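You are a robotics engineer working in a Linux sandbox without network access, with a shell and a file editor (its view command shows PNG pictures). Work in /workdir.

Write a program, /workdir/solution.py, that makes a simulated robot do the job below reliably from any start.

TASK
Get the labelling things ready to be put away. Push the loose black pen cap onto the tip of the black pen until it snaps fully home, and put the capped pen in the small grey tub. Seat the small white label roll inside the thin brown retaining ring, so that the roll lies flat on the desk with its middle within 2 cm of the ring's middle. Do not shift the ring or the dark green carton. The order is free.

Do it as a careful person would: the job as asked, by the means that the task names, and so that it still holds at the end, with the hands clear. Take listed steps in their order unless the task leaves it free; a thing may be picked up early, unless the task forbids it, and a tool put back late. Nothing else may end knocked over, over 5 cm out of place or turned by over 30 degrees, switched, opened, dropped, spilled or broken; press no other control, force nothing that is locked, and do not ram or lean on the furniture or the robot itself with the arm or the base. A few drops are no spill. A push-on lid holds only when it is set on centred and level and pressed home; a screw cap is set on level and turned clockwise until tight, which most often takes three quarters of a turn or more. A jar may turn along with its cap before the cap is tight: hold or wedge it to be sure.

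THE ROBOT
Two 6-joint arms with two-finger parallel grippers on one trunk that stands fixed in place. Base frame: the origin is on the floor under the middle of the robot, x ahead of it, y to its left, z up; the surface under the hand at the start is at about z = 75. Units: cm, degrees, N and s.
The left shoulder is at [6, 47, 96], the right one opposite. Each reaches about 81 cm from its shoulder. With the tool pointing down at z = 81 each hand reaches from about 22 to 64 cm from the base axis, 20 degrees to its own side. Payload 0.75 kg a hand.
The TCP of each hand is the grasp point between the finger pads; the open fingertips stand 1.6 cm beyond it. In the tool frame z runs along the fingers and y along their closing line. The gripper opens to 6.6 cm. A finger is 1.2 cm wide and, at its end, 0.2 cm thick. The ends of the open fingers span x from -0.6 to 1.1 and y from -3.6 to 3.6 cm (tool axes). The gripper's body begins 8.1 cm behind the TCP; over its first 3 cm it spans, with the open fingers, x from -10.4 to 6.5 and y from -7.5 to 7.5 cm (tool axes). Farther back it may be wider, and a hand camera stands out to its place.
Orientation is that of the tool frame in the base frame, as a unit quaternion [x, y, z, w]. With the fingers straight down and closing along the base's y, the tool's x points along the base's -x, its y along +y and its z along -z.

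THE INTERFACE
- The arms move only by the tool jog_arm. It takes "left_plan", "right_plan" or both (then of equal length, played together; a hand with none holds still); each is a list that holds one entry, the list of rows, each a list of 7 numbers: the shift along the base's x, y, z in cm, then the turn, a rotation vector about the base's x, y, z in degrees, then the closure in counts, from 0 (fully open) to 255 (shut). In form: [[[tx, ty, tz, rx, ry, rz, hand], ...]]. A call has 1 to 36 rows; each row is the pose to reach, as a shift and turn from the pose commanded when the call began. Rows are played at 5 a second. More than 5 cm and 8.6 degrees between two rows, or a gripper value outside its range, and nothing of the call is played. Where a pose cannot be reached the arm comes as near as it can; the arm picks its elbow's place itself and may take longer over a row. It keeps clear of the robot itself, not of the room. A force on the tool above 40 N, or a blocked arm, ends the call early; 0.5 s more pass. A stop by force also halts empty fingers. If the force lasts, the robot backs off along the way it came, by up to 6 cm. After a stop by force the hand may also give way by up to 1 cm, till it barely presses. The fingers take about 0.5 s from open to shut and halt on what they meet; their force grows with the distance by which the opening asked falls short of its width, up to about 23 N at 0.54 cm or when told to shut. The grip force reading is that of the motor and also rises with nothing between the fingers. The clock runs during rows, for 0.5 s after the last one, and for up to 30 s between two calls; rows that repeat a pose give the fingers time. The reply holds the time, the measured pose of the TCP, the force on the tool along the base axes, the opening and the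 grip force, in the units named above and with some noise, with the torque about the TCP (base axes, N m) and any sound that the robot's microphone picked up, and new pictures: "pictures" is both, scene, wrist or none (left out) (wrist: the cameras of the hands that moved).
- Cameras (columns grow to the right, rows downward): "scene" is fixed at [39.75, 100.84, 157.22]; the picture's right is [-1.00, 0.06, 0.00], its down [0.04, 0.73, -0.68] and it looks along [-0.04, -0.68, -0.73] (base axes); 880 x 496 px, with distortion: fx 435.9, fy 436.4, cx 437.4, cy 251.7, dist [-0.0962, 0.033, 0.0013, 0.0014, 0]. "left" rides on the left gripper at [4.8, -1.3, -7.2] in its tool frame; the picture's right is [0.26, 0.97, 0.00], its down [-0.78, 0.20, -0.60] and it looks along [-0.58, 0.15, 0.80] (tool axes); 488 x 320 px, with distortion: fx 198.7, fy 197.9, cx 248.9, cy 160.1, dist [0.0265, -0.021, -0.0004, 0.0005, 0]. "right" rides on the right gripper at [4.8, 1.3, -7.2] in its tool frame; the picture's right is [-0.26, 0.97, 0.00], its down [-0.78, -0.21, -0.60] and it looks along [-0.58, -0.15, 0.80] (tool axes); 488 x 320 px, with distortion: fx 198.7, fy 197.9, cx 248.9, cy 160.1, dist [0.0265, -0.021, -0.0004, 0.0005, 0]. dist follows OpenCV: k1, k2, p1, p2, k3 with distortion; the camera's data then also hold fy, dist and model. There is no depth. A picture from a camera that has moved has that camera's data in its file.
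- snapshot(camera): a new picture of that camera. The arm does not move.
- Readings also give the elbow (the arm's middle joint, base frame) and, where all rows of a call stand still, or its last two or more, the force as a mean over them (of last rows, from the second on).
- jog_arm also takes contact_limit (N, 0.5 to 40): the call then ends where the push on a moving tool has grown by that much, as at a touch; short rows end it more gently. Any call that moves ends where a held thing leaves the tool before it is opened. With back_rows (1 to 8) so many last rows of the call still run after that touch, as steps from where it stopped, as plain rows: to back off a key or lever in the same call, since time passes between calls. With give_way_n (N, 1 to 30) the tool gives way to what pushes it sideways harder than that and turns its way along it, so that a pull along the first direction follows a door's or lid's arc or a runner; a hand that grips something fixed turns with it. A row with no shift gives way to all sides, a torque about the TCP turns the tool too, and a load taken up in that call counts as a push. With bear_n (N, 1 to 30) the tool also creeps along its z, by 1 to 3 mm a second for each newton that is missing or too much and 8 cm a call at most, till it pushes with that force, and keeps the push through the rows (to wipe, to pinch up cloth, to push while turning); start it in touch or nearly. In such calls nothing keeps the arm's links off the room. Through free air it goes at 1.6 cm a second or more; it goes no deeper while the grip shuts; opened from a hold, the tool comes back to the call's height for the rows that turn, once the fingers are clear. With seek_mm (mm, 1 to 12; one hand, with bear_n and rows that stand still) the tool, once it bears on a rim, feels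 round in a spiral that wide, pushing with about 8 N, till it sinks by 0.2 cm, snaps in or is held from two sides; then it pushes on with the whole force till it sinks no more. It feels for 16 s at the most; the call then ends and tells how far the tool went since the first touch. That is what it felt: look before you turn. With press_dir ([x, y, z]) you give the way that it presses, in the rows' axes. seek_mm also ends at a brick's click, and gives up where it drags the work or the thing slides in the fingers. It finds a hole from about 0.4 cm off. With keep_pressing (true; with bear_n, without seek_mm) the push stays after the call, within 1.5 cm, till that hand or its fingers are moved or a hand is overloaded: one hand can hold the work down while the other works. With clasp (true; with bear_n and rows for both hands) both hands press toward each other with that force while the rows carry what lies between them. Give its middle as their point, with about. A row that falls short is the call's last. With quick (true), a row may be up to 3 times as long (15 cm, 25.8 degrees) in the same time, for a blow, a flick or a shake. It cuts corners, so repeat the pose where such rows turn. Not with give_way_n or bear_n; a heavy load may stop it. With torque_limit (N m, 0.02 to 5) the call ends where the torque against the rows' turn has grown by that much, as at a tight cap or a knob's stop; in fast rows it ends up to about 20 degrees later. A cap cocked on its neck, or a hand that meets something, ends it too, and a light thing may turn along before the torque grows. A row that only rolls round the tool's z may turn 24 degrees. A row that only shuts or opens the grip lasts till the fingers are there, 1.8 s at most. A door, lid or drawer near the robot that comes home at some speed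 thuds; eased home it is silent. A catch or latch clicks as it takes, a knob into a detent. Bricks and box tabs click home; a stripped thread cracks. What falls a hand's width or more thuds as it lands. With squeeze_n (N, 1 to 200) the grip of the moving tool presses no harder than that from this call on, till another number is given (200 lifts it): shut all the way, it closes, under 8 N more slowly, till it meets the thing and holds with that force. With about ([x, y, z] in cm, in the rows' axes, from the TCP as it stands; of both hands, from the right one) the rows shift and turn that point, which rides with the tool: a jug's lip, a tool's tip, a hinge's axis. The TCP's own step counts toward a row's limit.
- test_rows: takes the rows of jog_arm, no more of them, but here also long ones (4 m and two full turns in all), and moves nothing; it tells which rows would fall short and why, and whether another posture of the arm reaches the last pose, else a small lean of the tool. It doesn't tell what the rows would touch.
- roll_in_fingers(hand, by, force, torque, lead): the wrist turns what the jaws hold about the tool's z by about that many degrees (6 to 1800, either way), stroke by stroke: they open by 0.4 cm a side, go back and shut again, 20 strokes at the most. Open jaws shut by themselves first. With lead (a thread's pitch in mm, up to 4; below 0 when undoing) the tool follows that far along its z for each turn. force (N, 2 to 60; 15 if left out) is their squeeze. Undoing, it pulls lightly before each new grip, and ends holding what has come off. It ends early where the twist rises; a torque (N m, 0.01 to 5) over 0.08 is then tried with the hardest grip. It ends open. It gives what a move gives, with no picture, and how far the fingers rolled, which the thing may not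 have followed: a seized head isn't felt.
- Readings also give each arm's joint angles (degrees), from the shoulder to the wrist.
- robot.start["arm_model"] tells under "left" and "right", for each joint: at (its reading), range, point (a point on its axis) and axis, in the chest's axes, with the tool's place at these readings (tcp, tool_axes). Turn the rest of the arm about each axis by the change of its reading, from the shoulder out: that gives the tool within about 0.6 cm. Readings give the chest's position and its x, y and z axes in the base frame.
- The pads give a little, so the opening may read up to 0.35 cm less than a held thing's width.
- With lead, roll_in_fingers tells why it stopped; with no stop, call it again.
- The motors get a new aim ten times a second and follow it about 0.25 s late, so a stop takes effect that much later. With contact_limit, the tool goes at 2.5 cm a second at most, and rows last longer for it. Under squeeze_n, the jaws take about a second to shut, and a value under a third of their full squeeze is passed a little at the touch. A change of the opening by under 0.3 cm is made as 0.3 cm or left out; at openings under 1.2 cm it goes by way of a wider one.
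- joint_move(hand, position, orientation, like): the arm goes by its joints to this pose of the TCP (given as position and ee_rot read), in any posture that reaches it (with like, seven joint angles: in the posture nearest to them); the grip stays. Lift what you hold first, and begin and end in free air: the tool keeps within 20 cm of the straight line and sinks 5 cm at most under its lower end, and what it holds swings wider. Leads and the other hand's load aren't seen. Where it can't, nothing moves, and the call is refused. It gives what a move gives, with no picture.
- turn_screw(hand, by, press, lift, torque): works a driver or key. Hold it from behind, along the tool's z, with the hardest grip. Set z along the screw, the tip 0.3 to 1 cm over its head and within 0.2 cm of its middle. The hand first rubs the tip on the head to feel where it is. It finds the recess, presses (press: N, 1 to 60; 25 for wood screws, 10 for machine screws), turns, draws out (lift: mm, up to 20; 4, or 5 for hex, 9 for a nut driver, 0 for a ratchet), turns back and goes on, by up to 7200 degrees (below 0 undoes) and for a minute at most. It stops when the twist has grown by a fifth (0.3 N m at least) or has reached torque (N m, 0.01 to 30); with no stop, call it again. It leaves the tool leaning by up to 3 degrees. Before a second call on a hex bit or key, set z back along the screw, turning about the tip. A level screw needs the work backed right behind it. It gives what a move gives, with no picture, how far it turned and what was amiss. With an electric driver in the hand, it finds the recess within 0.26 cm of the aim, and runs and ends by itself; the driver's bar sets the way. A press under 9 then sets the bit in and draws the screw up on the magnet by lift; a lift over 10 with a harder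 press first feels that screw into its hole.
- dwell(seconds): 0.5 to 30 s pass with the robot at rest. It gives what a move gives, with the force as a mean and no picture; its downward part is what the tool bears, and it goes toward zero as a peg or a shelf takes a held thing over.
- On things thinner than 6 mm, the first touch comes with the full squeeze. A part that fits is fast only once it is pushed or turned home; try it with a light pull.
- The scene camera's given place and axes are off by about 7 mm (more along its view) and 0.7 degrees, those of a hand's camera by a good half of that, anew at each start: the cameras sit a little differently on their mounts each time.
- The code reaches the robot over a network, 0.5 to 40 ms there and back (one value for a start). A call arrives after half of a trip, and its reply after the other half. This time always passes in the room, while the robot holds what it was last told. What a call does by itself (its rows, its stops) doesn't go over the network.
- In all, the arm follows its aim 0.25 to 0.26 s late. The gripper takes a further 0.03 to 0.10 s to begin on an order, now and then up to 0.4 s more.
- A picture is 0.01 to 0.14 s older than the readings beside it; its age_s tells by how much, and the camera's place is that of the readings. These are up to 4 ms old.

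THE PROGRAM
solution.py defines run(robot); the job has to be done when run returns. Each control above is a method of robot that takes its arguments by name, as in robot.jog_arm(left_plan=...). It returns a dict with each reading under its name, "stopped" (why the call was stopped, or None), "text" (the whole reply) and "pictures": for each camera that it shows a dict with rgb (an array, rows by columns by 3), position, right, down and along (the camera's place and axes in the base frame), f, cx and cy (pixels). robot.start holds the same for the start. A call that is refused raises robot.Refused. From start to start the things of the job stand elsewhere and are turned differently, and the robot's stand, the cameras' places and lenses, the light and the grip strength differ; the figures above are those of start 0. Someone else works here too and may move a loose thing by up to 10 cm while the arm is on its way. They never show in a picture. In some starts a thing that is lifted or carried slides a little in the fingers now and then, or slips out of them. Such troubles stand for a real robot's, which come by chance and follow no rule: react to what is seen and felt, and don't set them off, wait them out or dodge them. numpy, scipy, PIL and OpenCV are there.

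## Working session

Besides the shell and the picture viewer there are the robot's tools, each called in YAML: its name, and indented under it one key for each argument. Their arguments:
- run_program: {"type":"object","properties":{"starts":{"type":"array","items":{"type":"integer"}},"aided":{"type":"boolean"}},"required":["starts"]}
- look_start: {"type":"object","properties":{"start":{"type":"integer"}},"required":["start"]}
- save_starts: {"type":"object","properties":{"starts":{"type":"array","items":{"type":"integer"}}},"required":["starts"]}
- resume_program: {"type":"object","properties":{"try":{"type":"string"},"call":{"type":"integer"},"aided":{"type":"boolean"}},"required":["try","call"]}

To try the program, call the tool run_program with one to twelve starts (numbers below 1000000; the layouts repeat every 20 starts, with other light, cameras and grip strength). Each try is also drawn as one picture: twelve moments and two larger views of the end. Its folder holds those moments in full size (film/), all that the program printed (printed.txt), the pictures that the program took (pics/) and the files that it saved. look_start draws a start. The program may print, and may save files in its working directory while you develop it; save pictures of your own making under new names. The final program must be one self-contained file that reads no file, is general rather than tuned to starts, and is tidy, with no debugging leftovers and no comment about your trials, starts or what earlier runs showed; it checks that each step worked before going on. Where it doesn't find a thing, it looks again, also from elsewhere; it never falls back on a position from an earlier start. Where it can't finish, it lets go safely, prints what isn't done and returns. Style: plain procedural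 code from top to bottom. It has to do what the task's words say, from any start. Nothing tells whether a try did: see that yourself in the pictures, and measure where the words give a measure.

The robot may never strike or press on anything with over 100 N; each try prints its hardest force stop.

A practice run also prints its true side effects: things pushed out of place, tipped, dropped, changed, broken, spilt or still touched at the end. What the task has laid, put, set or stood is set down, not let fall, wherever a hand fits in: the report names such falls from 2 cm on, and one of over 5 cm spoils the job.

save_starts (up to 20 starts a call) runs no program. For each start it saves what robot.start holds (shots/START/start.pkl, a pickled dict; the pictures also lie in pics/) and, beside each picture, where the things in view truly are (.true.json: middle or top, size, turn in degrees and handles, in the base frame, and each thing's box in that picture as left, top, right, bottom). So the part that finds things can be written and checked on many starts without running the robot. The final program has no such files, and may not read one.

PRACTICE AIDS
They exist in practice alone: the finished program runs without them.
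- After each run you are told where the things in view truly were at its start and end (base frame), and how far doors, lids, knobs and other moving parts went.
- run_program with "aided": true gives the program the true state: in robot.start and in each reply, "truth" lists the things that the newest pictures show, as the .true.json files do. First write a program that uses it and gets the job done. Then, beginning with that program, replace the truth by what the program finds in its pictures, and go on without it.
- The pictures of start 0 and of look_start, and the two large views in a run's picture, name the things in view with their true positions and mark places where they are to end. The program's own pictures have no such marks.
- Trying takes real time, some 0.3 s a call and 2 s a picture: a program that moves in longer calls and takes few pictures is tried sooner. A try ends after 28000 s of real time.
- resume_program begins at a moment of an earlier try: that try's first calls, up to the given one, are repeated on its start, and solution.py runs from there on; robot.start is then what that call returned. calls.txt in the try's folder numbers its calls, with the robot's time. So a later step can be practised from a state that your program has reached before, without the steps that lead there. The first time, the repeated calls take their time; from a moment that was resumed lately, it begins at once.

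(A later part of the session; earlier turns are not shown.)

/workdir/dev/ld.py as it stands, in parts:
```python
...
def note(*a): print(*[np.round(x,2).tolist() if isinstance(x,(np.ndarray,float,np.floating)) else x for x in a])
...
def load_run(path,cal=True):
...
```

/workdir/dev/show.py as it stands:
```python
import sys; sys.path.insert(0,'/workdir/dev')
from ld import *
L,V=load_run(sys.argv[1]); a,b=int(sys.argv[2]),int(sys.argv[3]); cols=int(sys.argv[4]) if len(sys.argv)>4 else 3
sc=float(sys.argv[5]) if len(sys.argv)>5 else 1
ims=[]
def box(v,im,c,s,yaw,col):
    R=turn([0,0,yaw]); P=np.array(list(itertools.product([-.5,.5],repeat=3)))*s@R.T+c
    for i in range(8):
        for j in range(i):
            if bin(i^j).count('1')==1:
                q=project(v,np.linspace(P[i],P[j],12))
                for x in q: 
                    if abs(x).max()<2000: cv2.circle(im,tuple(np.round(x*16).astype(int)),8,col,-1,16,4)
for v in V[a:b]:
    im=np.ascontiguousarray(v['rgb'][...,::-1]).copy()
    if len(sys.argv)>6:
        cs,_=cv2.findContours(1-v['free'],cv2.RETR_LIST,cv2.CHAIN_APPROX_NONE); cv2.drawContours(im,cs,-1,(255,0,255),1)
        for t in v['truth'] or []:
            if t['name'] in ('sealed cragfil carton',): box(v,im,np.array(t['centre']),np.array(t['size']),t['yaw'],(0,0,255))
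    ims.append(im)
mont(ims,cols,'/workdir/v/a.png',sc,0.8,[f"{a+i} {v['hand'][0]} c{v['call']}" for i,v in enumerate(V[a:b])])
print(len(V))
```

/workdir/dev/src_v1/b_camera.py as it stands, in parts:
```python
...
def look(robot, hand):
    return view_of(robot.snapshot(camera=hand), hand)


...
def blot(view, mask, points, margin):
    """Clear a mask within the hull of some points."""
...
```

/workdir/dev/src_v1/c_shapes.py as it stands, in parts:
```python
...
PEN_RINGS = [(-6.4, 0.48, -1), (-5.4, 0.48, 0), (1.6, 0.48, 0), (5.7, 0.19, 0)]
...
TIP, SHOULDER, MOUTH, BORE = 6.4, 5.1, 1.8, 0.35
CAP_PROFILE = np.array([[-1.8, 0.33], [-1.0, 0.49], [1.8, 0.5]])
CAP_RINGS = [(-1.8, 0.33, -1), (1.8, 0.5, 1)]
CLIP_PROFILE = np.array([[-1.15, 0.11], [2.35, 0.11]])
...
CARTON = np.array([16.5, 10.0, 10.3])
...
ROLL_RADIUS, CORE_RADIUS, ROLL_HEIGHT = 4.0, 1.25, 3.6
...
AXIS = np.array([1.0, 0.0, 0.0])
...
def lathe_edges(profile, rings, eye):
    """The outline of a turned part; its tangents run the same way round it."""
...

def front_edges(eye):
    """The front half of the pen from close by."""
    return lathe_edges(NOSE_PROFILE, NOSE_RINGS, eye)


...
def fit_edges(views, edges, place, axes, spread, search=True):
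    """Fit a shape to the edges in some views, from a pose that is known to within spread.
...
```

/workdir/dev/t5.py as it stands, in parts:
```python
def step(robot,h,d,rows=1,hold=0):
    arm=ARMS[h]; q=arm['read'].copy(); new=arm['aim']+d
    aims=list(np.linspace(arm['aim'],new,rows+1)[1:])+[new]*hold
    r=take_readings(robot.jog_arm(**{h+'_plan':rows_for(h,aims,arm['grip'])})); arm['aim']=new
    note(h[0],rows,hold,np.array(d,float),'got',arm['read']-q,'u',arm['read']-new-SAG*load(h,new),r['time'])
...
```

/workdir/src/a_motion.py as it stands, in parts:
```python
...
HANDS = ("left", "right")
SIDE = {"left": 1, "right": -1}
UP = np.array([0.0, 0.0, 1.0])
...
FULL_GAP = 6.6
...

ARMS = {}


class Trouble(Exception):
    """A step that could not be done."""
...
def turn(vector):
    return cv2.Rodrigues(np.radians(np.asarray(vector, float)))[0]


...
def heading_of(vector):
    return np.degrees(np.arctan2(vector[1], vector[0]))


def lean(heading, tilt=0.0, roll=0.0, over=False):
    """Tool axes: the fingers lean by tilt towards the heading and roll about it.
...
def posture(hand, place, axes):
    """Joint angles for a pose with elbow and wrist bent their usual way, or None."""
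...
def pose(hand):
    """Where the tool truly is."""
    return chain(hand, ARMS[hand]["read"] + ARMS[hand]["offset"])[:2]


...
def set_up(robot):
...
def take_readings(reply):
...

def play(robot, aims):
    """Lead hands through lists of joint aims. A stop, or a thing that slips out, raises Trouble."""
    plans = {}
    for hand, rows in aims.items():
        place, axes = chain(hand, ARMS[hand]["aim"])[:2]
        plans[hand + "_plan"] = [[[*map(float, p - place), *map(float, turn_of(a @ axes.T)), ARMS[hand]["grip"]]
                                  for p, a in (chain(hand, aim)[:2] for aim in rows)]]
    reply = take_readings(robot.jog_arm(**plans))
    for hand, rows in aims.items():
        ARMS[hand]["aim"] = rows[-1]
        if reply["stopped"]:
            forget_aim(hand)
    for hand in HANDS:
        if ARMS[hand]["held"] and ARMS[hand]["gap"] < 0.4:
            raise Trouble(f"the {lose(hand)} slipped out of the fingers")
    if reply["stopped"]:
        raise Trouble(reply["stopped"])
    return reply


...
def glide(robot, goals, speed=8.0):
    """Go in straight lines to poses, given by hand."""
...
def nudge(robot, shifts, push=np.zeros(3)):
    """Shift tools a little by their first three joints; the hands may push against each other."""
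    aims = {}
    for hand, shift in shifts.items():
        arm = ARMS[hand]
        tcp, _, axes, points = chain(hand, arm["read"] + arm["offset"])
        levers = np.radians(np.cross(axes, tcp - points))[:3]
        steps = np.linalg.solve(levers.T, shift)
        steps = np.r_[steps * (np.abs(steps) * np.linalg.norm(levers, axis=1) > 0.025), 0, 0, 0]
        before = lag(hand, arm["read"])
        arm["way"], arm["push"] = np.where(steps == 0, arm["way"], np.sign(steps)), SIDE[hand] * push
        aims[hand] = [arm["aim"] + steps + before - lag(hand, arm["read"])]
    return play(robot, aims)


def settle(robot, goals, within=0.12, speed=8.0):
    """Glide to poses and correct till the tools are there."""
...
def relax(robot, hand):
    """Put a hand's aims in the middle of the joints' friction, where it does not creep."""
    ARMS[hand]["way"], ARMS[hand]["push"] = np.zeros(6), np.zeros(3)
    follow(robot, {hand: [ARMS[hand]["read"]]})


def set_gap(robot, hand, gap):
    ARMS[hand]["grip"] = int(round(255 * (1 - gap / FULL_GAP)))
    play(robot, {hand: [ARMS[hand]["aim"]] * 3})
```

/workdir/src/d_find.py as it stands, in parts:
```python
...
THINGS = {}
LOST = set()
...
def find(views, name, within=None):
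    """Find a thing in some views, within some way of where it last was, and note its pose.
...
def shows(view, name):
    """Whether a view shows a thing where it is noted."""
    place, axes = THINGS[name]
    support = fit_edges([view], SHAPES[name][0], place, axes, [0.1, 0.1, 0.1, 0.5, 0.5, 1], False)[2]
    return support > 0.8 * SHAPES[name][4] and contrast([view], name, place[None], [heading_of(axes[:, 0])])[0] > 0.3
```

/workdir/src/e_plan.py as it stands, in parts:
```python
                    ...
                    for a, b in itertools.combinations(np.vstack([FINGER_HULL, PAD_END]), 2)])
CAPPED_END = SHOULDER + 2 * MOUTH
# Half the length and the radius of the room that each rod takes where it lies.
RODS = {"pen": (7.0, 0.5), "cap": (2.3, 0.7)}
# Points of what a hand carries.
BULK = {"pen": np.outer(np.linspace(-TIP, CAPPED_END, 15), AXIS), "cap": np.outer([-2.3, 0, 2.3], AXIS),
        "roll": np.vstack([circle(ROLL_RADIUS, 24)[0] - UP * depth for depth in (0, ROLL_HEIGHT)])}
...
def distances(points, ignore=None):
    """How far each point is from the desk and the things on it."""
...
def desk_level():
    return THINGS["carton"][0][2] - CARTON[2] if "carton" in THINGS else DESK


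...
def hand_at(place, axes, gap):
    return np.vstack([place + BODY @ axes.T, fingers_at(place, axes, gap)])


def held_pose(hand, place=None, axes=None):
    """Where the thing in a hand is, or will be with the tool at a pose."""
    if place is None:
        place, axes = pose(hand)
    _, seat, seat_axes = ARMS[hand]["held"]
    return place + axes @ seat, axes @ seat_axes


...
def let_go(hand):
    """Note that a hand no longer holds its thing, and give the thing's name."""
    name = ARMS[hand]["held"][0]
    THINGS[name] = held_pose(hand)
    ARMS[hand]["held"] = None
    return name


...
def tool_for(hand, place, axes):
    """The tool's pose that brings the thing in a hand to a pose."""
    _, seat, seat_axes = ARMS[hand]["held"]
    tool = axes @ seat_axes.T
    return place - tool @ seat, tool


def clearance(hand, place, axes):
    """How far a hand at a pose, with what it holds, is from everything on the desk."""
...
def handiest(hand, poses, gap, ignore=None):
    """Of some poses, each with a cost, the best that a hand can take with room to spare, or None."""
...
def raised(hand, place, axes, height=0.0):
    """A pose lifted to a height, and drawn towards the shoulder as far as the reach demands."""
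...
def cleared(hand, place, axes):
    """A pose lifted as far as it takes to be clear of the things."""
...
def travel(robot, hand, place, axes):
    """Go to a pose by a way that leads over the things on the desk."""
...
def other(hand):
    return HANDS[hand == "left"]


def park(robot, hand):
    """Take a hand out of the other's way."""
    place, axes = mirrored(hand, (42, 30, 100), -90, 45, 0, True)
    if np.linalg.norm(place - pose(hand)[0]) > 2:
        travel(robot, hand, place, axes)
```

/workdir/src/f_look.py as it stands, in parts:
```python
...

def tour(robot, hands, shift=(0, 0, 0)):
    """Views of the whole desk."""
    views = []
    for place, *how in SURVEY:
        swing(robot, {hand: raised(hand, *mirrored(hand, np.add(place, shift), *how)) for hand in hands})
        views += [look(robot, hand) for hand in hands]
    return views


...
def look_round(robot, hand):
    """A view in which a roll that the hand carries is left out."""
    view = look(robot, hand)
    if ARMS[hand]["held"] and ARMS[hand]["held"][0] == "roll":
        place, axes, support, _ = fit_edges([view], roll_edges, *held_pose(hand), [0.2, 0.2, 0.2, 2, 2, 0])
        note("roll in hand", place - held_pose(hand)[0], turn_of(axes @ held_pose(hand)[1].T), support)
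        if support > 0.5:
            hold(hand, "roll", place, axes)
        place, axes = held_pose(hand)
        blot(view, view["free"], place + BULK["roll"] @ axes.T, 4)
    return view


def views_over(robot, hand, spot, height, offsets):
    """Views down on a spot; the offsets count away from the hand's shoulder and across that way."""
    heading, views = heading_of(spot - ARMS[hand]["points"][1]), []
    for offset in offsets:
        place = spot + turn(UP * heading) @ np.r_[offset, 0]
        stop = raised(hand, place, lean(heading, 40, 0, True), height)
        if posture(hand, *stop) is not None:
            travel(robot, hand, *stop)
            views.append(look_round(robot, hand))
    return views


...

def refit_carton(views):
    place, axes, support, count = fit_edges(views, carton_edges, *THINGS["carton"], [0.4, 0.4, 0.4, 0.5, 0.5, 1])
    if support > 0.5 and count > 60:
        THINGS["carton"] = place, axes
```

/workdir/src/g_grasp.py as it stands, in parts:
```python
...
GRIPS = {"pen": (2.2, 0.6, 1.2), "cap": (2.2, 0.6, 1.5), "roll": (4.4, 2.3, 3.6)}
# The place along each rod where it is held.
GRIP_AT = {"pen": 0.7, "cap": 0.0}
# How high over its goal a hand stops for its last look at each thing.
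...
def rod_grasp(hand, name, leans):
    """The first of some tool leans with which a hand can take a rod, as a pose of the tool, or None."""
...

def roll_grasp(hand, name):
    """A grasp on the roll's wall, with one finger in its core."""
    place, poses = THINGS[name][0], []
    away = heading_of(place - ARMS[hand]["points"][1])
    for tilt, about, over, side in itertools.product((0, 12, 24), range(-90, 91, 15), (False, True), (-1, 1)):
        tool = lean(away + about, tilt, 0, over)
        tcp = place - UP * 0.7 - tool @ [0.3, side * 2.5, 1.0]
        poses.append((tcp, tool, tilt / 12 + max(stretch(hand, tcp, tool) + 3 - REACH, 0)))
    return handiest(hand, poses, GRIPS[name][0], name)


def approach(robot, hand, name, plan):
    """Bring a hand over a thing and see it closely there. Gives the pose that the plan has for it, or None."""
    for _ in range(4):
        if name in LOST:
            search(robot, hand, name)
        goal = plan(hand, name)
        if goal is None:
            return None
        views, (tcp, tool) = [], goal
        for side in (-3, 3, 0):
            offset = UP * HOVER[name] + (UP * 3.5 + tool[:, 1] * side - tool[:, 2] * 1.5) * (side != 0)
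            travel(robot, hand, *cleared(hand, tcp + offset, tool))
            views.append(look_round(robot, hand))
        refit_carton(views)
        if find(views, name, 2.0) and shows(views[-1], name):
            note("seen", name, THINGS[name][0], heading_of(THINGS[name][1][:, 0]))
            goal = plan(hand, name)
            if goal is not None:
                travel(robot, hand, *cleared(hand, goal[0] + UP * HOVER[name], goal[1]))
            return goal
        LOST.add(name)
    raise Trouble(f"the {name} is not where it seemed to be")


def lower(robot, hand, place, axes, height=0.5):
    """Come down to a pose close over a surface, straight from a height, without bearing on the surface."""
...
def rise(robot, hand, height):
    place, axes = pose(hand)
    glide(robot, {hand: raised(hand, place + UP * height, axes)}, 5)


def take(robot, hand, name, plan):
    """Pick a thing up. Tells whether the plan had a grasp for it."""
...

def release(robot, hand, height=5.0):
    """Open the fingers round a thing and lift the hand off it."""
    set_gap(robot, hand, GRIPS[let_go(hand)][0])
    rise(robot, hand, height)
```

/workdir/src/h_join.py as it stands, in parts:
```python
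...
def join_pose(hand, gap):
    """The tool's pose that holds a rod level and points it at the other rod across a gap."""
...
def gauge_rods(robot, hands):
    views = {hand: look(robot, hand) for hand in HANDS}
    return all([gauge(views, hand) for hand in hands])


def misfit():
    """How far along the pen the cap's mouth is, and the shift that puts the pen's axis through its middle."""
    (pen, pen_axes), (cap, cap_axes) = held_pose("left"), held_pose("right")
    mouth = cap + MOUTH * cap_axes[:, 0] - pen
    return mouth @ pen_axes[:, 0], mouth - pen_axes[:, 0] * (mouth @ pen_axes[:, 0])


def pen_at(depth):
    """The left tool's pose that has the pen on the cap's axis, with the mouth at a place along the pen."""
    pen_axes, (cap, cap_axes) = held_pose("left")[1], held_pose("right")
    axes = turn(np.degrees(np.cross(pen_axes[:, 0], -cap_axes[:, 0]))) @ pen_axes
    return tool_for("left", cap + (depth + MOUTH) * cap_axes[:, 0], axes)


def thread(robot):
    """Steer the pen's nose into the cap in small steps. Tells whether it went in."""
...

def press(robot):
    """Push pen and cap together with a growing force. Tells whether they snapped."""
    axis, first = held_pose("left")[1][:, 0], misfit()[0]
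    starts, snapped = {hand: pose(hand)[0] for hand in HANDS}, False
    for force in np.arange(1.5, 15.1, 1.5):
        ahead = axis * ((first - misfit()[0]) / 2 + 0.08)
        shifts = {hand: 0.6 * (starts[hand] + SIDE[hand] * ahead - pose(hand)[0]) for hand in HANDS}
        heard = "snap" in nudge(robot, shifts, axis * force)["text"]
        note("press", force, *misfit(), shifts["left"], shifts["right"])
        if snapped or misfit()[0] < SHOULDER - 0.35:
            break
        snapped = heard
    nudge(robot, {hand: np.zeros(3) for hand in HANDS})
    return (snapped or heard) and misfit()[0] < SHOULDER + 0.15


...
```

```bash
cd /workdir; cat runs/017*/notes.txt | cut -c1-200
```

```text
25 [47, 65, 67, 73, 39, 17, 46, 47, 11, 17, 101, 74, 65, 65, 84, 80]
25 carton [47.97, 0.22, 85.18] 0.39
25 tub [40.04, 20.55, 80.73] 37.66
25 roll [48.3, -15.71, 78.62] 0.0
25 ring [36.45, -14.36, 75.05] 0.0
25 pen [51.86, 4.43, 85.79] -0.36
25 cap [47.79, -3.54, 85.65] 91.02
28 grasp 0 45 0 True 0.4
34 seen pen [51.8, 4.42, 85.6] 0.38
34 grasp 0 45 0 True 0.4
40 down [0.02, 0.11, 0.1]
41 down [-0.03, 0.17, 0.03]
43 gap pen 0.87
47 grasp 0 45 0 True 0.4
53 seen cap [47.77, -3.35, 85.77] 90.72
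53 grasp 0 45 0 True 0.4
60 down [-0.03, 0.06, -0.07]
62 gap cap 1.14
69 gauge pen 0.51 51 0.75 60 moved [0.07, 0.03, 0.18] [-0.78, -0.07]
74 gauge pen 0.56 51 0.74 86 moved [-0.01, 0.0, 0.01] [-0.25, -0.39]
74 gauge cap 0.54 32 0.89 24 moved [-0.18, -0.13, 0.16] [-0.6, 0.0]
77 gauge pen 0.49 51 0.74 86 moved [0.02, 0.0, 0.01] [-0.08, -0.06]
77 gauge cap 0.55 32 0.92 24 moved [-0.01, -0.06, 0.01] [1.24, 0.0]
81 thread 6.75 [0.02, 0.0, 0.0] 6.75
82 thread 6.75 [0.04, 0.0, -0.0] 6.6
83 thread 6.69 [-0.0, 0.0, 0.06] 6.45
84 thread 6.54 [-0.07, -0.0, -0.06] 6.3
85 thread 6.33 [0.17, -0.0, -0.09] 6.15
86 thread 6.2 [0.01, 0.0, 0.1] 6.0
87 thread 5.9 [0.07, 0.0, 0.05] 5.85
88 thread 5.76 [-0.02, -0.0, -0.02] 5.7
89 thread 5.67 [-0.01, -0.0, -0.06] 5.55
90 thread 5.48 [-0.0, 0.0, 0.03] 5.4
91 thread 5.36 [-0.03, 0.0, 0.06] 5.25
92 thread 5.26 [-0.03, 0.0, 0.07] 5.1
93 press 1.5 5.25 [-0.03, 0.0, 0.05] [-0.0, -0.05, 0.0] [0.0, 0.05, -0.0]
94 press 3.0 5.25 [0.02, 0.0, 0.02] [-0.01, -0.07, 0.03] [-0.01, 0.03, 0.03]
95 press 4.5 5.25 [0.01, 0.0, 0.08] [-0.0, -0.05, 0.03] [-0.02, 0.04, 0.06]
96 REPLY jog_arm join/press/nudge/play None ['heard: snap']
96 press 6.0 5.13 [-0.0, 0.0, 0.11] [-0.03, -0.04, 0.04] [-0.05, 0.05, 0.02]
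97 press 7.5 5.14 [0.0, 0.0, 0.07] [-0.08, -0.08, -0.13] [-0.1, 0.02, -0.14]
111 seen tub [39.95, 20.64, 80.77] 37.74
121 tub [-0.04, 0.05, -0.11]
134 seen roll [48.3, -15.66, 78.59] 0.0
140 down [0.04, -0.01, 0.16]
141 down [0.03, -0.05, -0.09]
143 gap roll 2.91
146 roll in hand [0.15, 0.01, 0.05] [-0.02, -0.35, -0.0] 0.69
148 roll in hand [0.04, 0.02, -0.01] [0.07, -0.1, 0.0] 0.78
150 roll in hand [-0.04, 0.0, -0.02] [-0.06, -0.01, -0.0] 0.69
150 seen ring [36.44, -14.39, 74.96] 0.01
155 down [0.04, 0.15, 0.02]
160 False False [36.49, -14.24, 78.55] [36.44, -14.39, 74.96]
162 cpu 29.71
```

View /workdir/runs/017_start5/film.png

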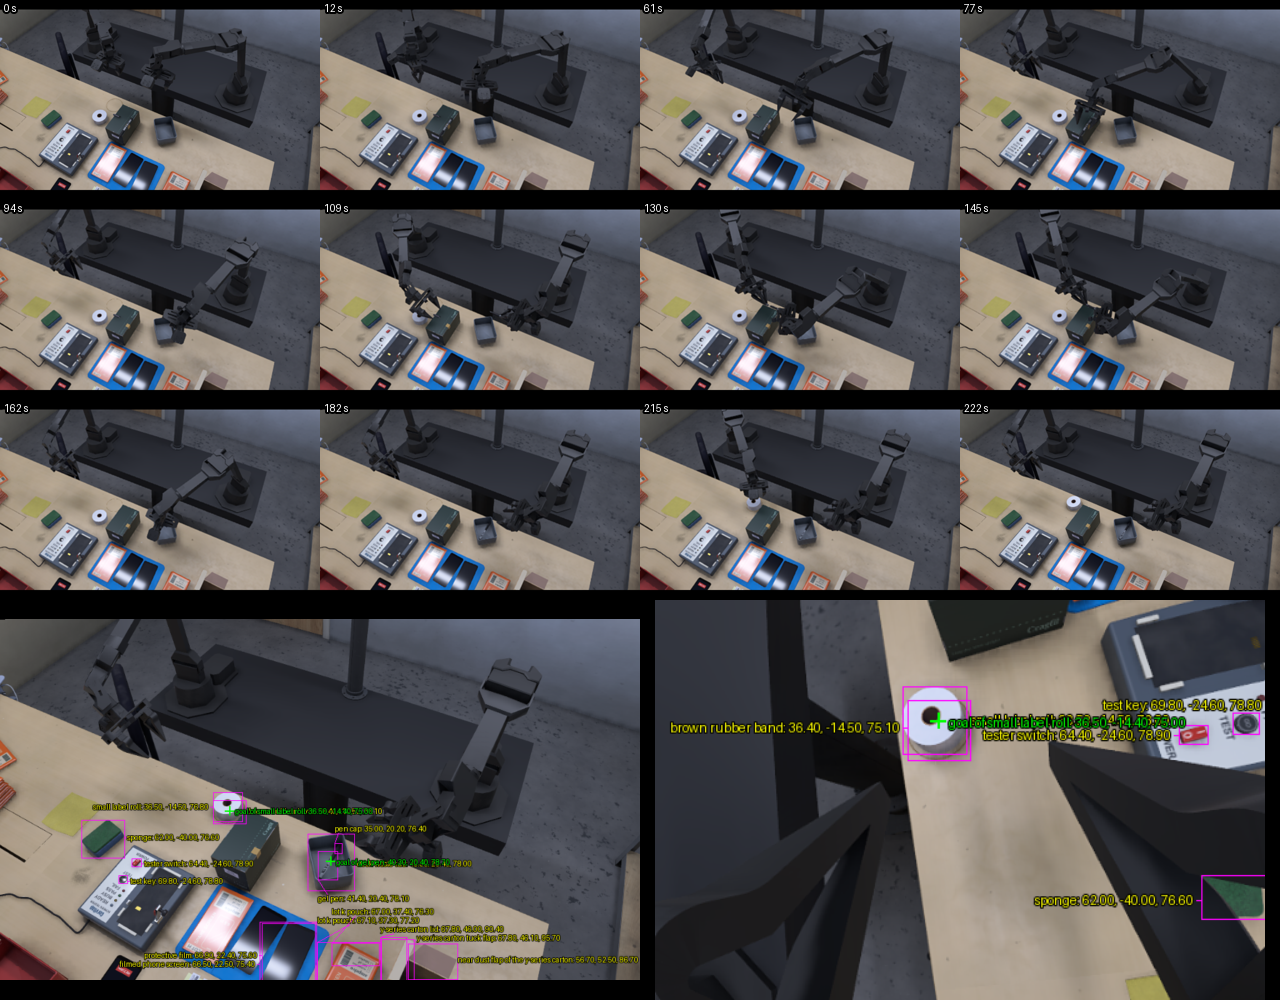

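```bash
cd /workdir/dev; python3 show.py ../runs/017_start5 30 50 4 0.85
```

```text
45
```

View /workdir/v/a.png

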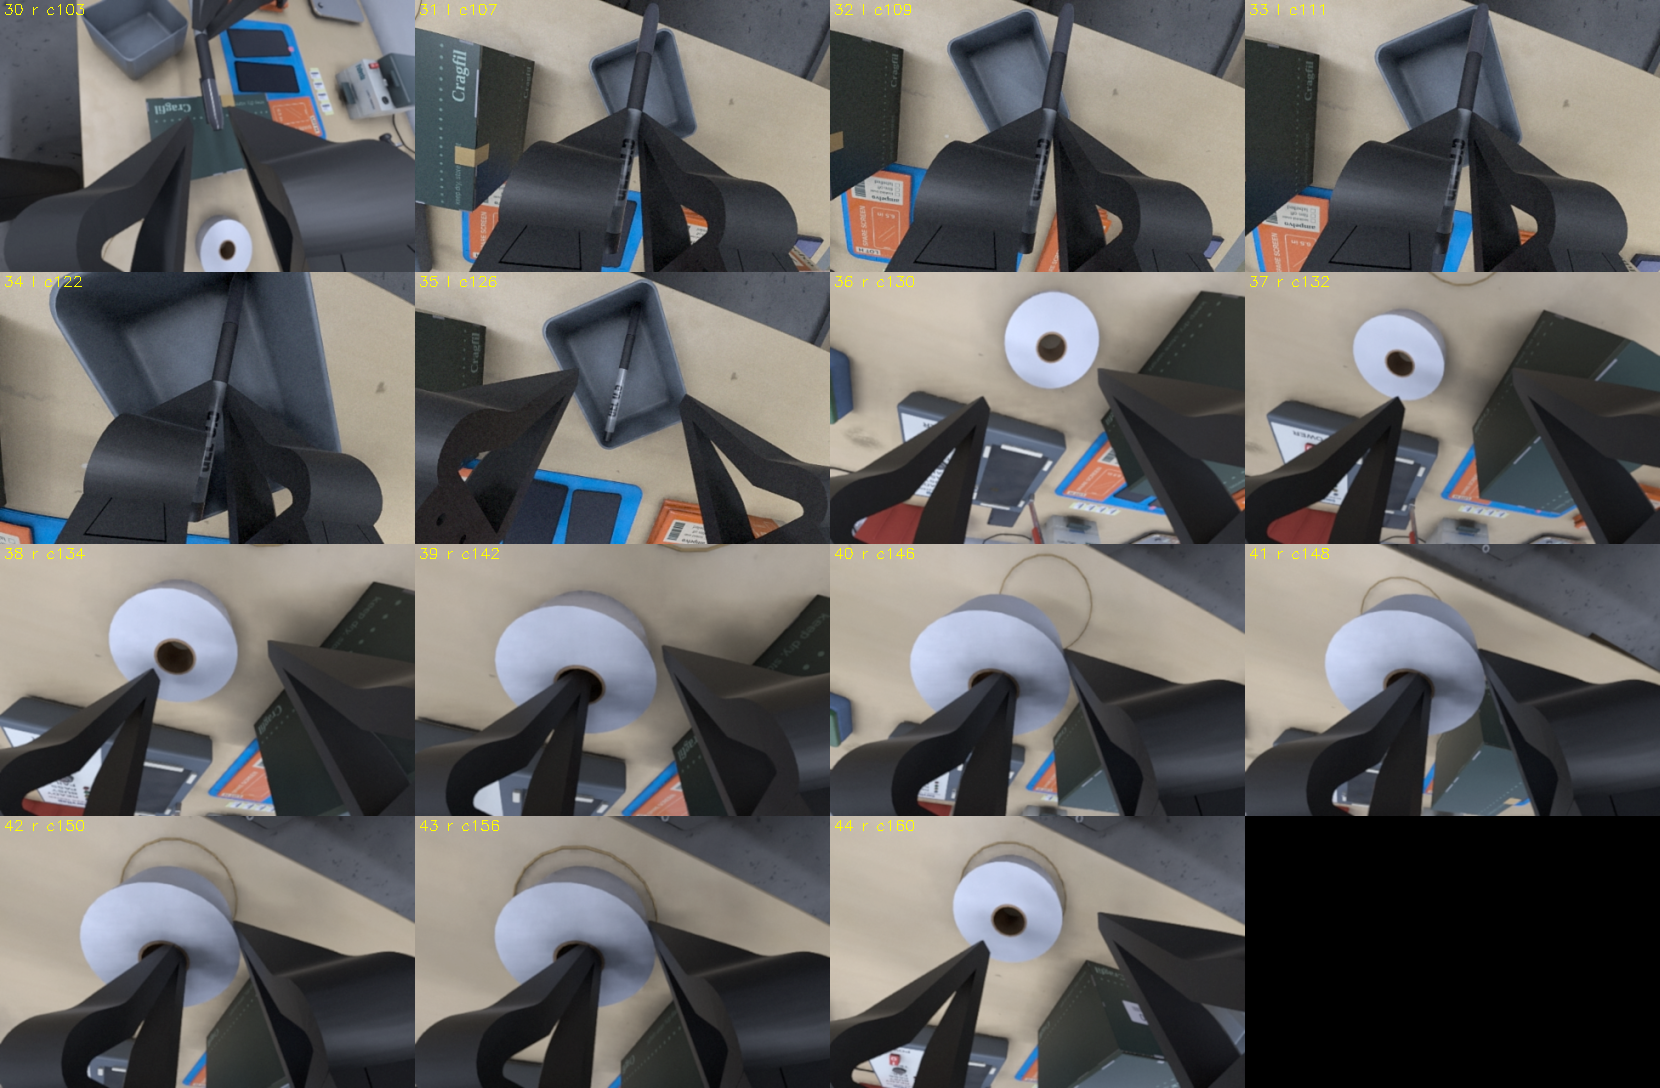

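```bash
cd /workdir; python3 - <<'E'
s=open('src/a_motion.py').read()
s=s.replace('ARMS = {}\n','ARMS = {}\nHEARD = []\n')
s=s.replace('''    reply = take_readings(robot.jog_arm(**plans))
''','''    reply = take_readings(robot.jog_arm(**plans))
    HEARD.extend(line for line in reply["text"].splitlines() if line.startswith("heard"))
''')
s=s.replace('''        raise Trouble(reply["stopped"])
    return reply
''','''        raise Trouble(reply["stopped"])
''').replace("    return play(robot, aims)\n","    play(robot, aims)\n")
open('src/a_motion.py','w').write(s)

s=open('src/c_shapes.py').read()
s=s.replace('''CAP_RINGS = [''','''CAPPED_END = SHOULDER + 2 * MOUTH
CAPPED_PROFILE = np.array([[-6.4, 0.48], [7.9, 0.48], [CAPPED_END, 0.33]])
CAP_RINGS = [''')
s=s.replace('''def front_edges(eye):''','''def capped_edges(eye):
    return lathe_edges(CAPPED_PROFILE, PEN_RINGS[:3], eye)


def front_edges(eye):''')
open('src/c_shapes.py','w').write(s)
s=open('src/e_plan.py').read()
s=s.replace('CAPPED_END = SHOULDER + 2 * MOUTH\n','')
open('src/e_plan.py','w').write(s)

s=open('src/f_look.py').read()
a=s.index('def views_over'); b=s.index('def refit_carton')
s=s[:a]+'''def views_over(robot, hand, spot, offsets):
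    """Views down on places round a spot; the offsets count away from the hand's shoulder and across that way."""
    heading, views = heading_of(spot - ARMS[hand]["points"][1]), []
    for offset in offsets:
        place = spot + turn(UP * heading) @ np.r_[offset, 0]
        for tilt in (40, 25, 10, 0):
            tool = lean(heading, tilt, 0, True)
            sight = tool @ SIGHT
            eye = place + sight * (desk_level() + 27 - place[2]) / sight[2]
            stop = raised(hand, eye - tool @ CAMERA_SEAT, tool)
            if posture(hand, *stop) is not None and clearance(hand, *stop) > 2:
                travel(robot, hand, *stop)
                views.append(look_round(robot, hand))
                break
    return views


def search(robot, hand, name):
    """Look for a thing that is not where it was: near that place, then farther off, then with the other hand."""
    spot, views = THINGS[name][0], []
    near, far = [(-5, -5), (-5, 5), (5, 0)], [(-12, -12), (10, -12), (10, 12), (-12, 12)]
    for looker, offsets, within in (hand, near, 13), (hand, far, 24), (other(hand), near + far, 50):
        park(robot, other(looker))
        views += views_over(robot, looker, spot, offsets)
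        if find(views, name, within):
            break
    park(robot, other(hand))
    if name in LOST:
        raise Trouble(f"the {name} cannot be found")
    note("search", name, THINGS[name][0], heading_of(THINGS[name][1][:, 0]))


'''+s[b:]
s=s.replace('''

def tour(''','''# In the tool frame: the hand camera's rough place, and its line of sight through the part that the fingers leave free.
CAMERA_SEAT = np.array([4.8, 0.0, -7.2])
SIGHT = np.array([-0.34, 0.0, 0.94])


def tour(''')
s=s.replace('''        place, axes = held_pose(hand)
        blot(view, view["free"], place + BULK["roll"] @ axes.T, 4)
    return view
''','''        hide_roll(view, *held_pose(hand))
    return view


def hide_roll(view, place, axes):
    blot(view, view["free"], place + BULK["roll"] @ axes.T, 3)
''')
open('src/f_look.py','w').write(s)

s=open('src/g_grasp.py').read()
s=s.replace('''def roll_grasp(''','''def any_grasp(hand, name):
    """A grasp on a rod, as upright as its place allows."""
    return rod_grasp(hand, name, [(about, tilt, roll, over) for roll in (0, -10, 10, -20, 20) for tilt in (0, 15, 30)
                                  for about in (0, 180) for over in (True, False)])


def roll_grasp(''')
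s=s.replace('''    for _ in range(4):
        if name in LOST:''','''    if name not in THINGS:
        raise Trouble(f"the {name} was not found")
    for _ in range(4):
        if name in LOST:''')
s=s.replace('''    look(robot, hand)
    set_gap(robot, hand, 0)
''','''    note("shows", name, shows(look(robot, hand), name))
    set_gap(robot, hand, 0)
''')
s=s.replace('''def release(robot, hand, height=5.0):
    """Open the fingers round a thing and lift the hand off it."""
    set_gap(robot, hand, GRIPS[let_go(hand)][0])
    rise(robot, hand, height)
''','''def release(robot, hand, height=5.0):
    """Open the fingers round a thing and lift the hand off it."""
    set_gap(robot, hand, GRIPS[let_go(hand)][0])
    rise(robot, hand, height)
    set_gap(robot, hand, FULL_GAP)


def free_places(name):
    """Poses in which a thing can lie clear of the others: a rod on the carton, the roll on the desk."""
    top, axes = THINGS["carton"]
    if name == "roll":
        ring = THINGS["ring"][0] if "ring" in THINGS else top
        for x, y, heading in itertools.product((44, 50, 38), (-20, -28, -36, 20, 28), range(0, 360, 45)):
            place = np.array([x, y, desk_level() + ROLL_HEIGHT])
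            if distances(place + BULK[name][:24], name).min() > 2 and np.linalg.norm((place - ring)[:2]) > 11:
                yield place, turn(UP * heading)
        return
    side = SIDE[OWNER[name]]
    for heading, x, y in itertools.product((90, 45, 0) if name == "cap" else (0, -15), (0, -3, 3), (2, 0, -2)):
        place, rod_axes = top + [x, side * y, 0.55], turn(UP * heading)
        points = place + np.outer(np.linspace(-1, 1, 9) * RODS[name][0], rod_axes[:, 0])
        if (np.abs((points - top) @ axes)[:, :2] < CARTON[:2] / 2 - 0.5).all() \\
                and distances(points + UP * 1.5, name).min() > 1.9:
            yield place, rod_axes


def set_down(robot, hand):
    """Lay what a hand holds in a free place."""
    name = ARMS[hand]["held"][0]
    park(robot, other(hand))
    for place, axes in free_places(name):
        tcp, tool = tool_for(hand, place, axes)
        points = hand_at(tcp, tool, GRIPS[name][0])
        if posture(hand, tcp, tool) is not None and distances(points + UP * 0.3).min() > 0:
            travel(robot, hand, *cleared(hand, tcp + UP * 3, tool))
            lower(robot, hand, tcp + UP * max(-distances(points).min(), 0), tool)
            release(robot, hand)
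            return
    raise Trouble(f"there is no place to lay the {name}")


def fetch(robot, name, plan):
    """Take a rod in its own hand; if it lies awkwardly for that, move it onto the carton first."""
    owner = OWNER[name]
    for _ in range(3):
        if take(robot, owner, name, plan):
            return
        helpers = [hand for hand in (owner, other(owner)) if any_grasp(hand, name)]
        if not helpers:
            break
        if ARMS[helpers[0]]["held"]:
            set_down(robot, helpers[0])
        if take(robot, helpers[0], name, any_grasp):
            set_down(robot, helpers[0])
    raise Trouble(f"the {name} lies where it cannot be gripped")
''')
s=s.replace('''# The place along each rod where it is held.
''','''OWNER = {"pen": "left", "cap": "right"}
# The place along each rod where it is held.
''')
open('src/g_grasp.py','w').write(s)

s=open('src/h_join.py').read()
a=s.index('def press(')
s=s[:a]+'''def snapped():
    return any("snap" in sound for sound in HEARD)


def press(robot):
    """Push pen and cap together with a growing force. Tells whether they snapped home."""
    axis, first = held_pose("left")[1][:, 0], misfit()[0]
    starts = {hand: pose(hand)[0] for hand in HANDS}
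    for force in np.arange(1.5, 15.1, 1.5):
        last = snapped() or misfit()[0] < SHOULDER - 0.35
        ahead = axis * ((first - misfit()[0]) / 2 + 0.08)
        shifts = {hand: 0.6 * (starts[hand] + SIDE[hand] * ahead - pose(hand)[0]) for hand in HANDS}
        nudge(robot, shifts, axis * force)
        note("press", force, *misfit(), shifts["left"], shifts["right"])
        if last:
            break
    nudge(robot, {hand: np.zeros(3) for hand in HANDS})
    return snapped() and misfit()[0] < SHOULDER + 0.2


def join(robot):
    """Push the cap in the right hand onto the pen in the left. Tells whether it is fast."""
    for hand in reversed(HANDS):
        travel(robot, hand, *join_pose(hand, 10))
    settle(robot, {hand: join_pose(hand, 3) for hand in HANDS}, 0.25)
    gauge_rods(robot, ["left"])
    settle(robot, {hand: join_pose(hand, 1) for hand in HANDS}, 0.15)
    for _ in range(4):
        relax(robot, "right")
        for depth in (TIP + 0.7, TIP + 0.4):
            seen = gauge_rods(robot, HANDS)
            settle(robot, {"left": pen_at(depth)}, 0.1, 3)
        if not seen:
            break
        HEARD.clear()
        if thread(robot) and press(robot):
            return True
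        look(robot, "right")
        # Drawing back is also a light pull, which a cap that is fast withstands.
        glide(robot, {"left": pen_at(TIP + 0.7)}, 2)
        note("back", *misfit())
        if misfit()[0] < SHOULDER + 0.15:
            return True
    glide(robot, {hand: join_pose(hand, 10) for hand in HANDS})
    return False


def leave_cap(robot):
    """Take the right hand off the cap, which the pen now carries."""
    for hand in HANDS:
        relax(robot, hand)
    ARMS["right"]["held"] = None
    set_gap(robot, "right", GRIPS["cap"][0])
    place, axes = pose("right")
    glide(robot, {"right": (place - axes[:, 2] * 3, axes)}, 4)
    look(robot, "right")
    glide(robot, {"right": (place - axes[:, 2] * 3 - [0, 6, 0], axes)})
'''
open('src/h_join.py','w').write(s)
E
cat > src/i_jobs.py <<'E'


# ---------------------------------------------------------------------- jobs

# The capped pen is longer than the tub's floor, so it leans from corner to corner.
PEN_SLOPE = 24.0
TUB_CORNER = np.array([5.5, 4.05, -5.25])
# How far the roll's middle may be from the ring's before the roll touches the ring.
ROLL_PLAY = 0.55


def cap_pen(robot):
    for _ in range(4):
        for name, hand in OWNER.items():
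            if not ARMS[hand]["held"]:
                fetch(robot, name, join_grasp)
        if all(ARMS[hand]["held"] for hand in HANDS):
            break
    if not join(robot):
        empty_hands(robot)
        raise Trouble("the cap does not snap on")


def pen_in_tub(hand, name):
    """The tool's pose that holds the pen in the tub with its cap in a corner."""
    place, axes = THINGS[name]
    poses = []
    for x, y, roll in itertools.product((-1, 1), (-1, 1), (0, -15, 15, -30, 30)):
        corner = axes @ (TUB_CORNER * [x, y, 1])
        pen_axes = turn(UP * heading_of(corner)) @ turn([0, PEN_SLOPE, 0]) @ turn(AXIS * roll)
        poses.append((*tool_for(hand, place + corner - pen_axes[:, 0] * CAPPED_END, pen_axes), abs(roll) / 15))
    return handiest(hand, poses, GRIPS["pen"][0])


def pen_is_in_tub(views):
    """Whether some views show the pen between two corners of the tub, or flat on its floor."""
    place, axes = THINGS["tub"]
    for x, y in itertools.product((-1, 1), (-1, 1)):
        corner = axes @ (TUB_CORNER * [x, y, 1])
        pen_axes = turn(UP * heading_of(corner)) @ turn([0, PEN_SLOPE - 7, 0])
        pen, pen_axes, support, count = fit_edges(views, capped_edges, place + corner - pen_axes[:, 0] * CAPPED_END,
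                                                  pen_axes, [0.4, 0.3, 0.4, 0, 3, 3])
        note("in tub", pen, support, count)
        if support > 0.5 and count > 80:
            THINGS["pen"] = pen, pen_axes
            LOST.discard("pen")
            return True
    return False


def stow_pen(robot):
    if ARMS["right"]["held"]:
        leave_cap(robot)
    park(robot, "right")
    if not ARMS["left"]["held"]:
        set_gap(robot, "left", FULL_GAP)
        if pen_is_in_tub(views_over(robot, "left", THINGS["tub"][0], [(0, -4), (0, 4)])):
            return
        fetch(robot, "pen", any_grasp)
    goal = approach(robot, "left", "tub", pen_in_tub)
    if goal is None:
        raise Trouble("the tub is out of reach")
    place, axes = goal
    short = place - 1.5 * held_pose("left", place, axes)[1][:, 0]
    glide(robot, {"left": (short + UP * 6, axes)})
    settle(robot, {"left": (short, axes)}, 0.2, 5)
    settle(robot, {"left": goal}, 0.15, 2)
    note("tub", pose("left")[0] - place)
    release(robot, "left", 8)
    LOST.add("pen")
    if not pen_is_in_tub([look(robot, "left")]):
        raise Trouble("the pen is not seen in the tub")


def roll_in_ring(hand, name):
    """The tool's pose that has the roll flat on the desk in the ring's middle."""
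    place = np.r_[THINGS[name][0][:2], desk_level() + ROLL_HEIGHT]
    heading = heading_of(held_pose(hand)[1][:, 0])
    poses = [(*tool_for(hand, place, turn(UP * (heading + about))), abs(about) / 90) for about in range(-180, 180, 15)]
    return handiest(hand, poses, GRIPS["roll"][0])


def roll_is_in_ring(view):
    """Whether a view shows the roll flat, and clear of the ring all round."""
    roll, axes, support, _ = fit_edges([view], roll_edges, *THINGS["roll"], [0.4, 0.4, 0.2, 2, 2, 0])
    hide_roll(view, roll, axes)
    ring, _, ring_support, _ = fit_edges([view], ring_edges, *THINGS["ring"], [0.2, 0.2, 0.05, 0, 0, 0])
    note("seated", roll, axes[2, :2], support, ring, ring_support)
    THINGS["roll"] = roll, np.eye(3)
    return (support > 0.5 and ring_support > 0.3 and axes[2, 2] > np.cos(np.radians(4))
            and np.linalg.norm((roll - ring)[:2]) < ROLL_PLAY)


def seat_roll(robot):
    hand = next((hand for hand in HANDS if ARMS[hand]["held"]), None)
    hand = hand or next((hand for hand in reversed(HANDS) if take(robot, hand, "roll", roll_grasp)), None)
    if hand is None:
        raise Trouble("the roll is out of reach")
    goal = approach(robot, hand, "ring", roll_in_ring)
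    if goal is None:
        set_down(robot, hand)
        raise Trouble("the ring is out of reach")
    lower(robot, hand, *goal, 0.7)
    release(robot, hand)
    if not roll_is_in_ring(look(robot, hand)):
        raise Trouble("the roll is not flat inside the ring")


def empty_hands(robot):
    for hand in HANDS:
        if ARMS[hand]["held"]:
            set_down(robot, hand)


def clear_hands(robot):
    for hand in HANDS:
        park(robot, hand)


def attempt(robot, step):
    """Try a step, and again from wherever a trouble has left things. Tells whether it was done."""
    for _ in range(5):
        try:
            step(robot)
            return True
        except (Trouble, robot.Refused) as trouble:
            note("TROUBLE", step.__name__, trouble)
            print(f"{step.__name__}: {trouble}")
    return False


def run(robot):
    set_up(robot)
    capped = stowed = seated = False
    if attempt(robot, survey):
        capped = attempt(robot, cap_pen)
        stowed = capped and attempt(robot, stow_pen)
        seated = attempt(robot, empty_hands) and attempt(robot, seat_roll)
        attempt(robot, empty_hands)
        attempt(robot, clear_hands)
    for done, job in (capped, "cap the pen"), (stowed, "put the pen in the tub"), (seated, "seat the roll in the ring"):
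        print(("done: " if done else "NOT DONE: ") + job)
E
python3 dev/build.py; cd dev; python3 - <<'E'
from ld import *
L,V=load_run('../runs/017_start5'); a,t=L[126][3]['state']; ARMS.update(a); THINGS.update(t)
print(pen_is_in_tub([V[35]]))
a,t=L[160][3]['state']; ARMS.update(a); THINGS.update(t)
print(roll_is_in_ring(V[44]))
a,t=L[111][3]['state']; ARMS.update(a); THINGS.update(t)
print(pen_is_in_tub([V[0]]),pen_is_in_tub([V[2],V[4]]))
for k in (19,23,39): 
    v=V[k]; a,t=L[v['call']][3]['state']; THINGS.clear(); THINGS.update(t); n={19:'pen',23:'cap',39:'roll'}[k]; print(v['stack'],shows(v,n))
E
```

```text
in tub [40.44, 21.97, 78.12] 0.24 156
in tub [41.19, 20.66, 77.87] 0.67 189
True
seated [36.45, -14.28, 78.56] [0.01, -0.01] 0.78 [36.49, -14.38, 74.95] 0.82
True
in tub [40.91, 21.34, 78.53] 0.23 192
in tub [41.51, 20.98, 77.99] 0.23 153
in tub [38.9, 20.53, 77.95] 0.24 192
in tub [39.62, 18.88, 78.07] 0.23 189
in tub [40.4, 21.75, 78.8] 0.22 384
in tub [41.97, 20.37, 78.32] 0.23 318
in tub [38.25, 20.39, 77.98] 0.19 283
in tub [39.46, 18.26, 77.72] 0.22 384
False False
['take', 'look'] False
['take', 'look'] False
['seat_roll', 'take', 'look'] True
```

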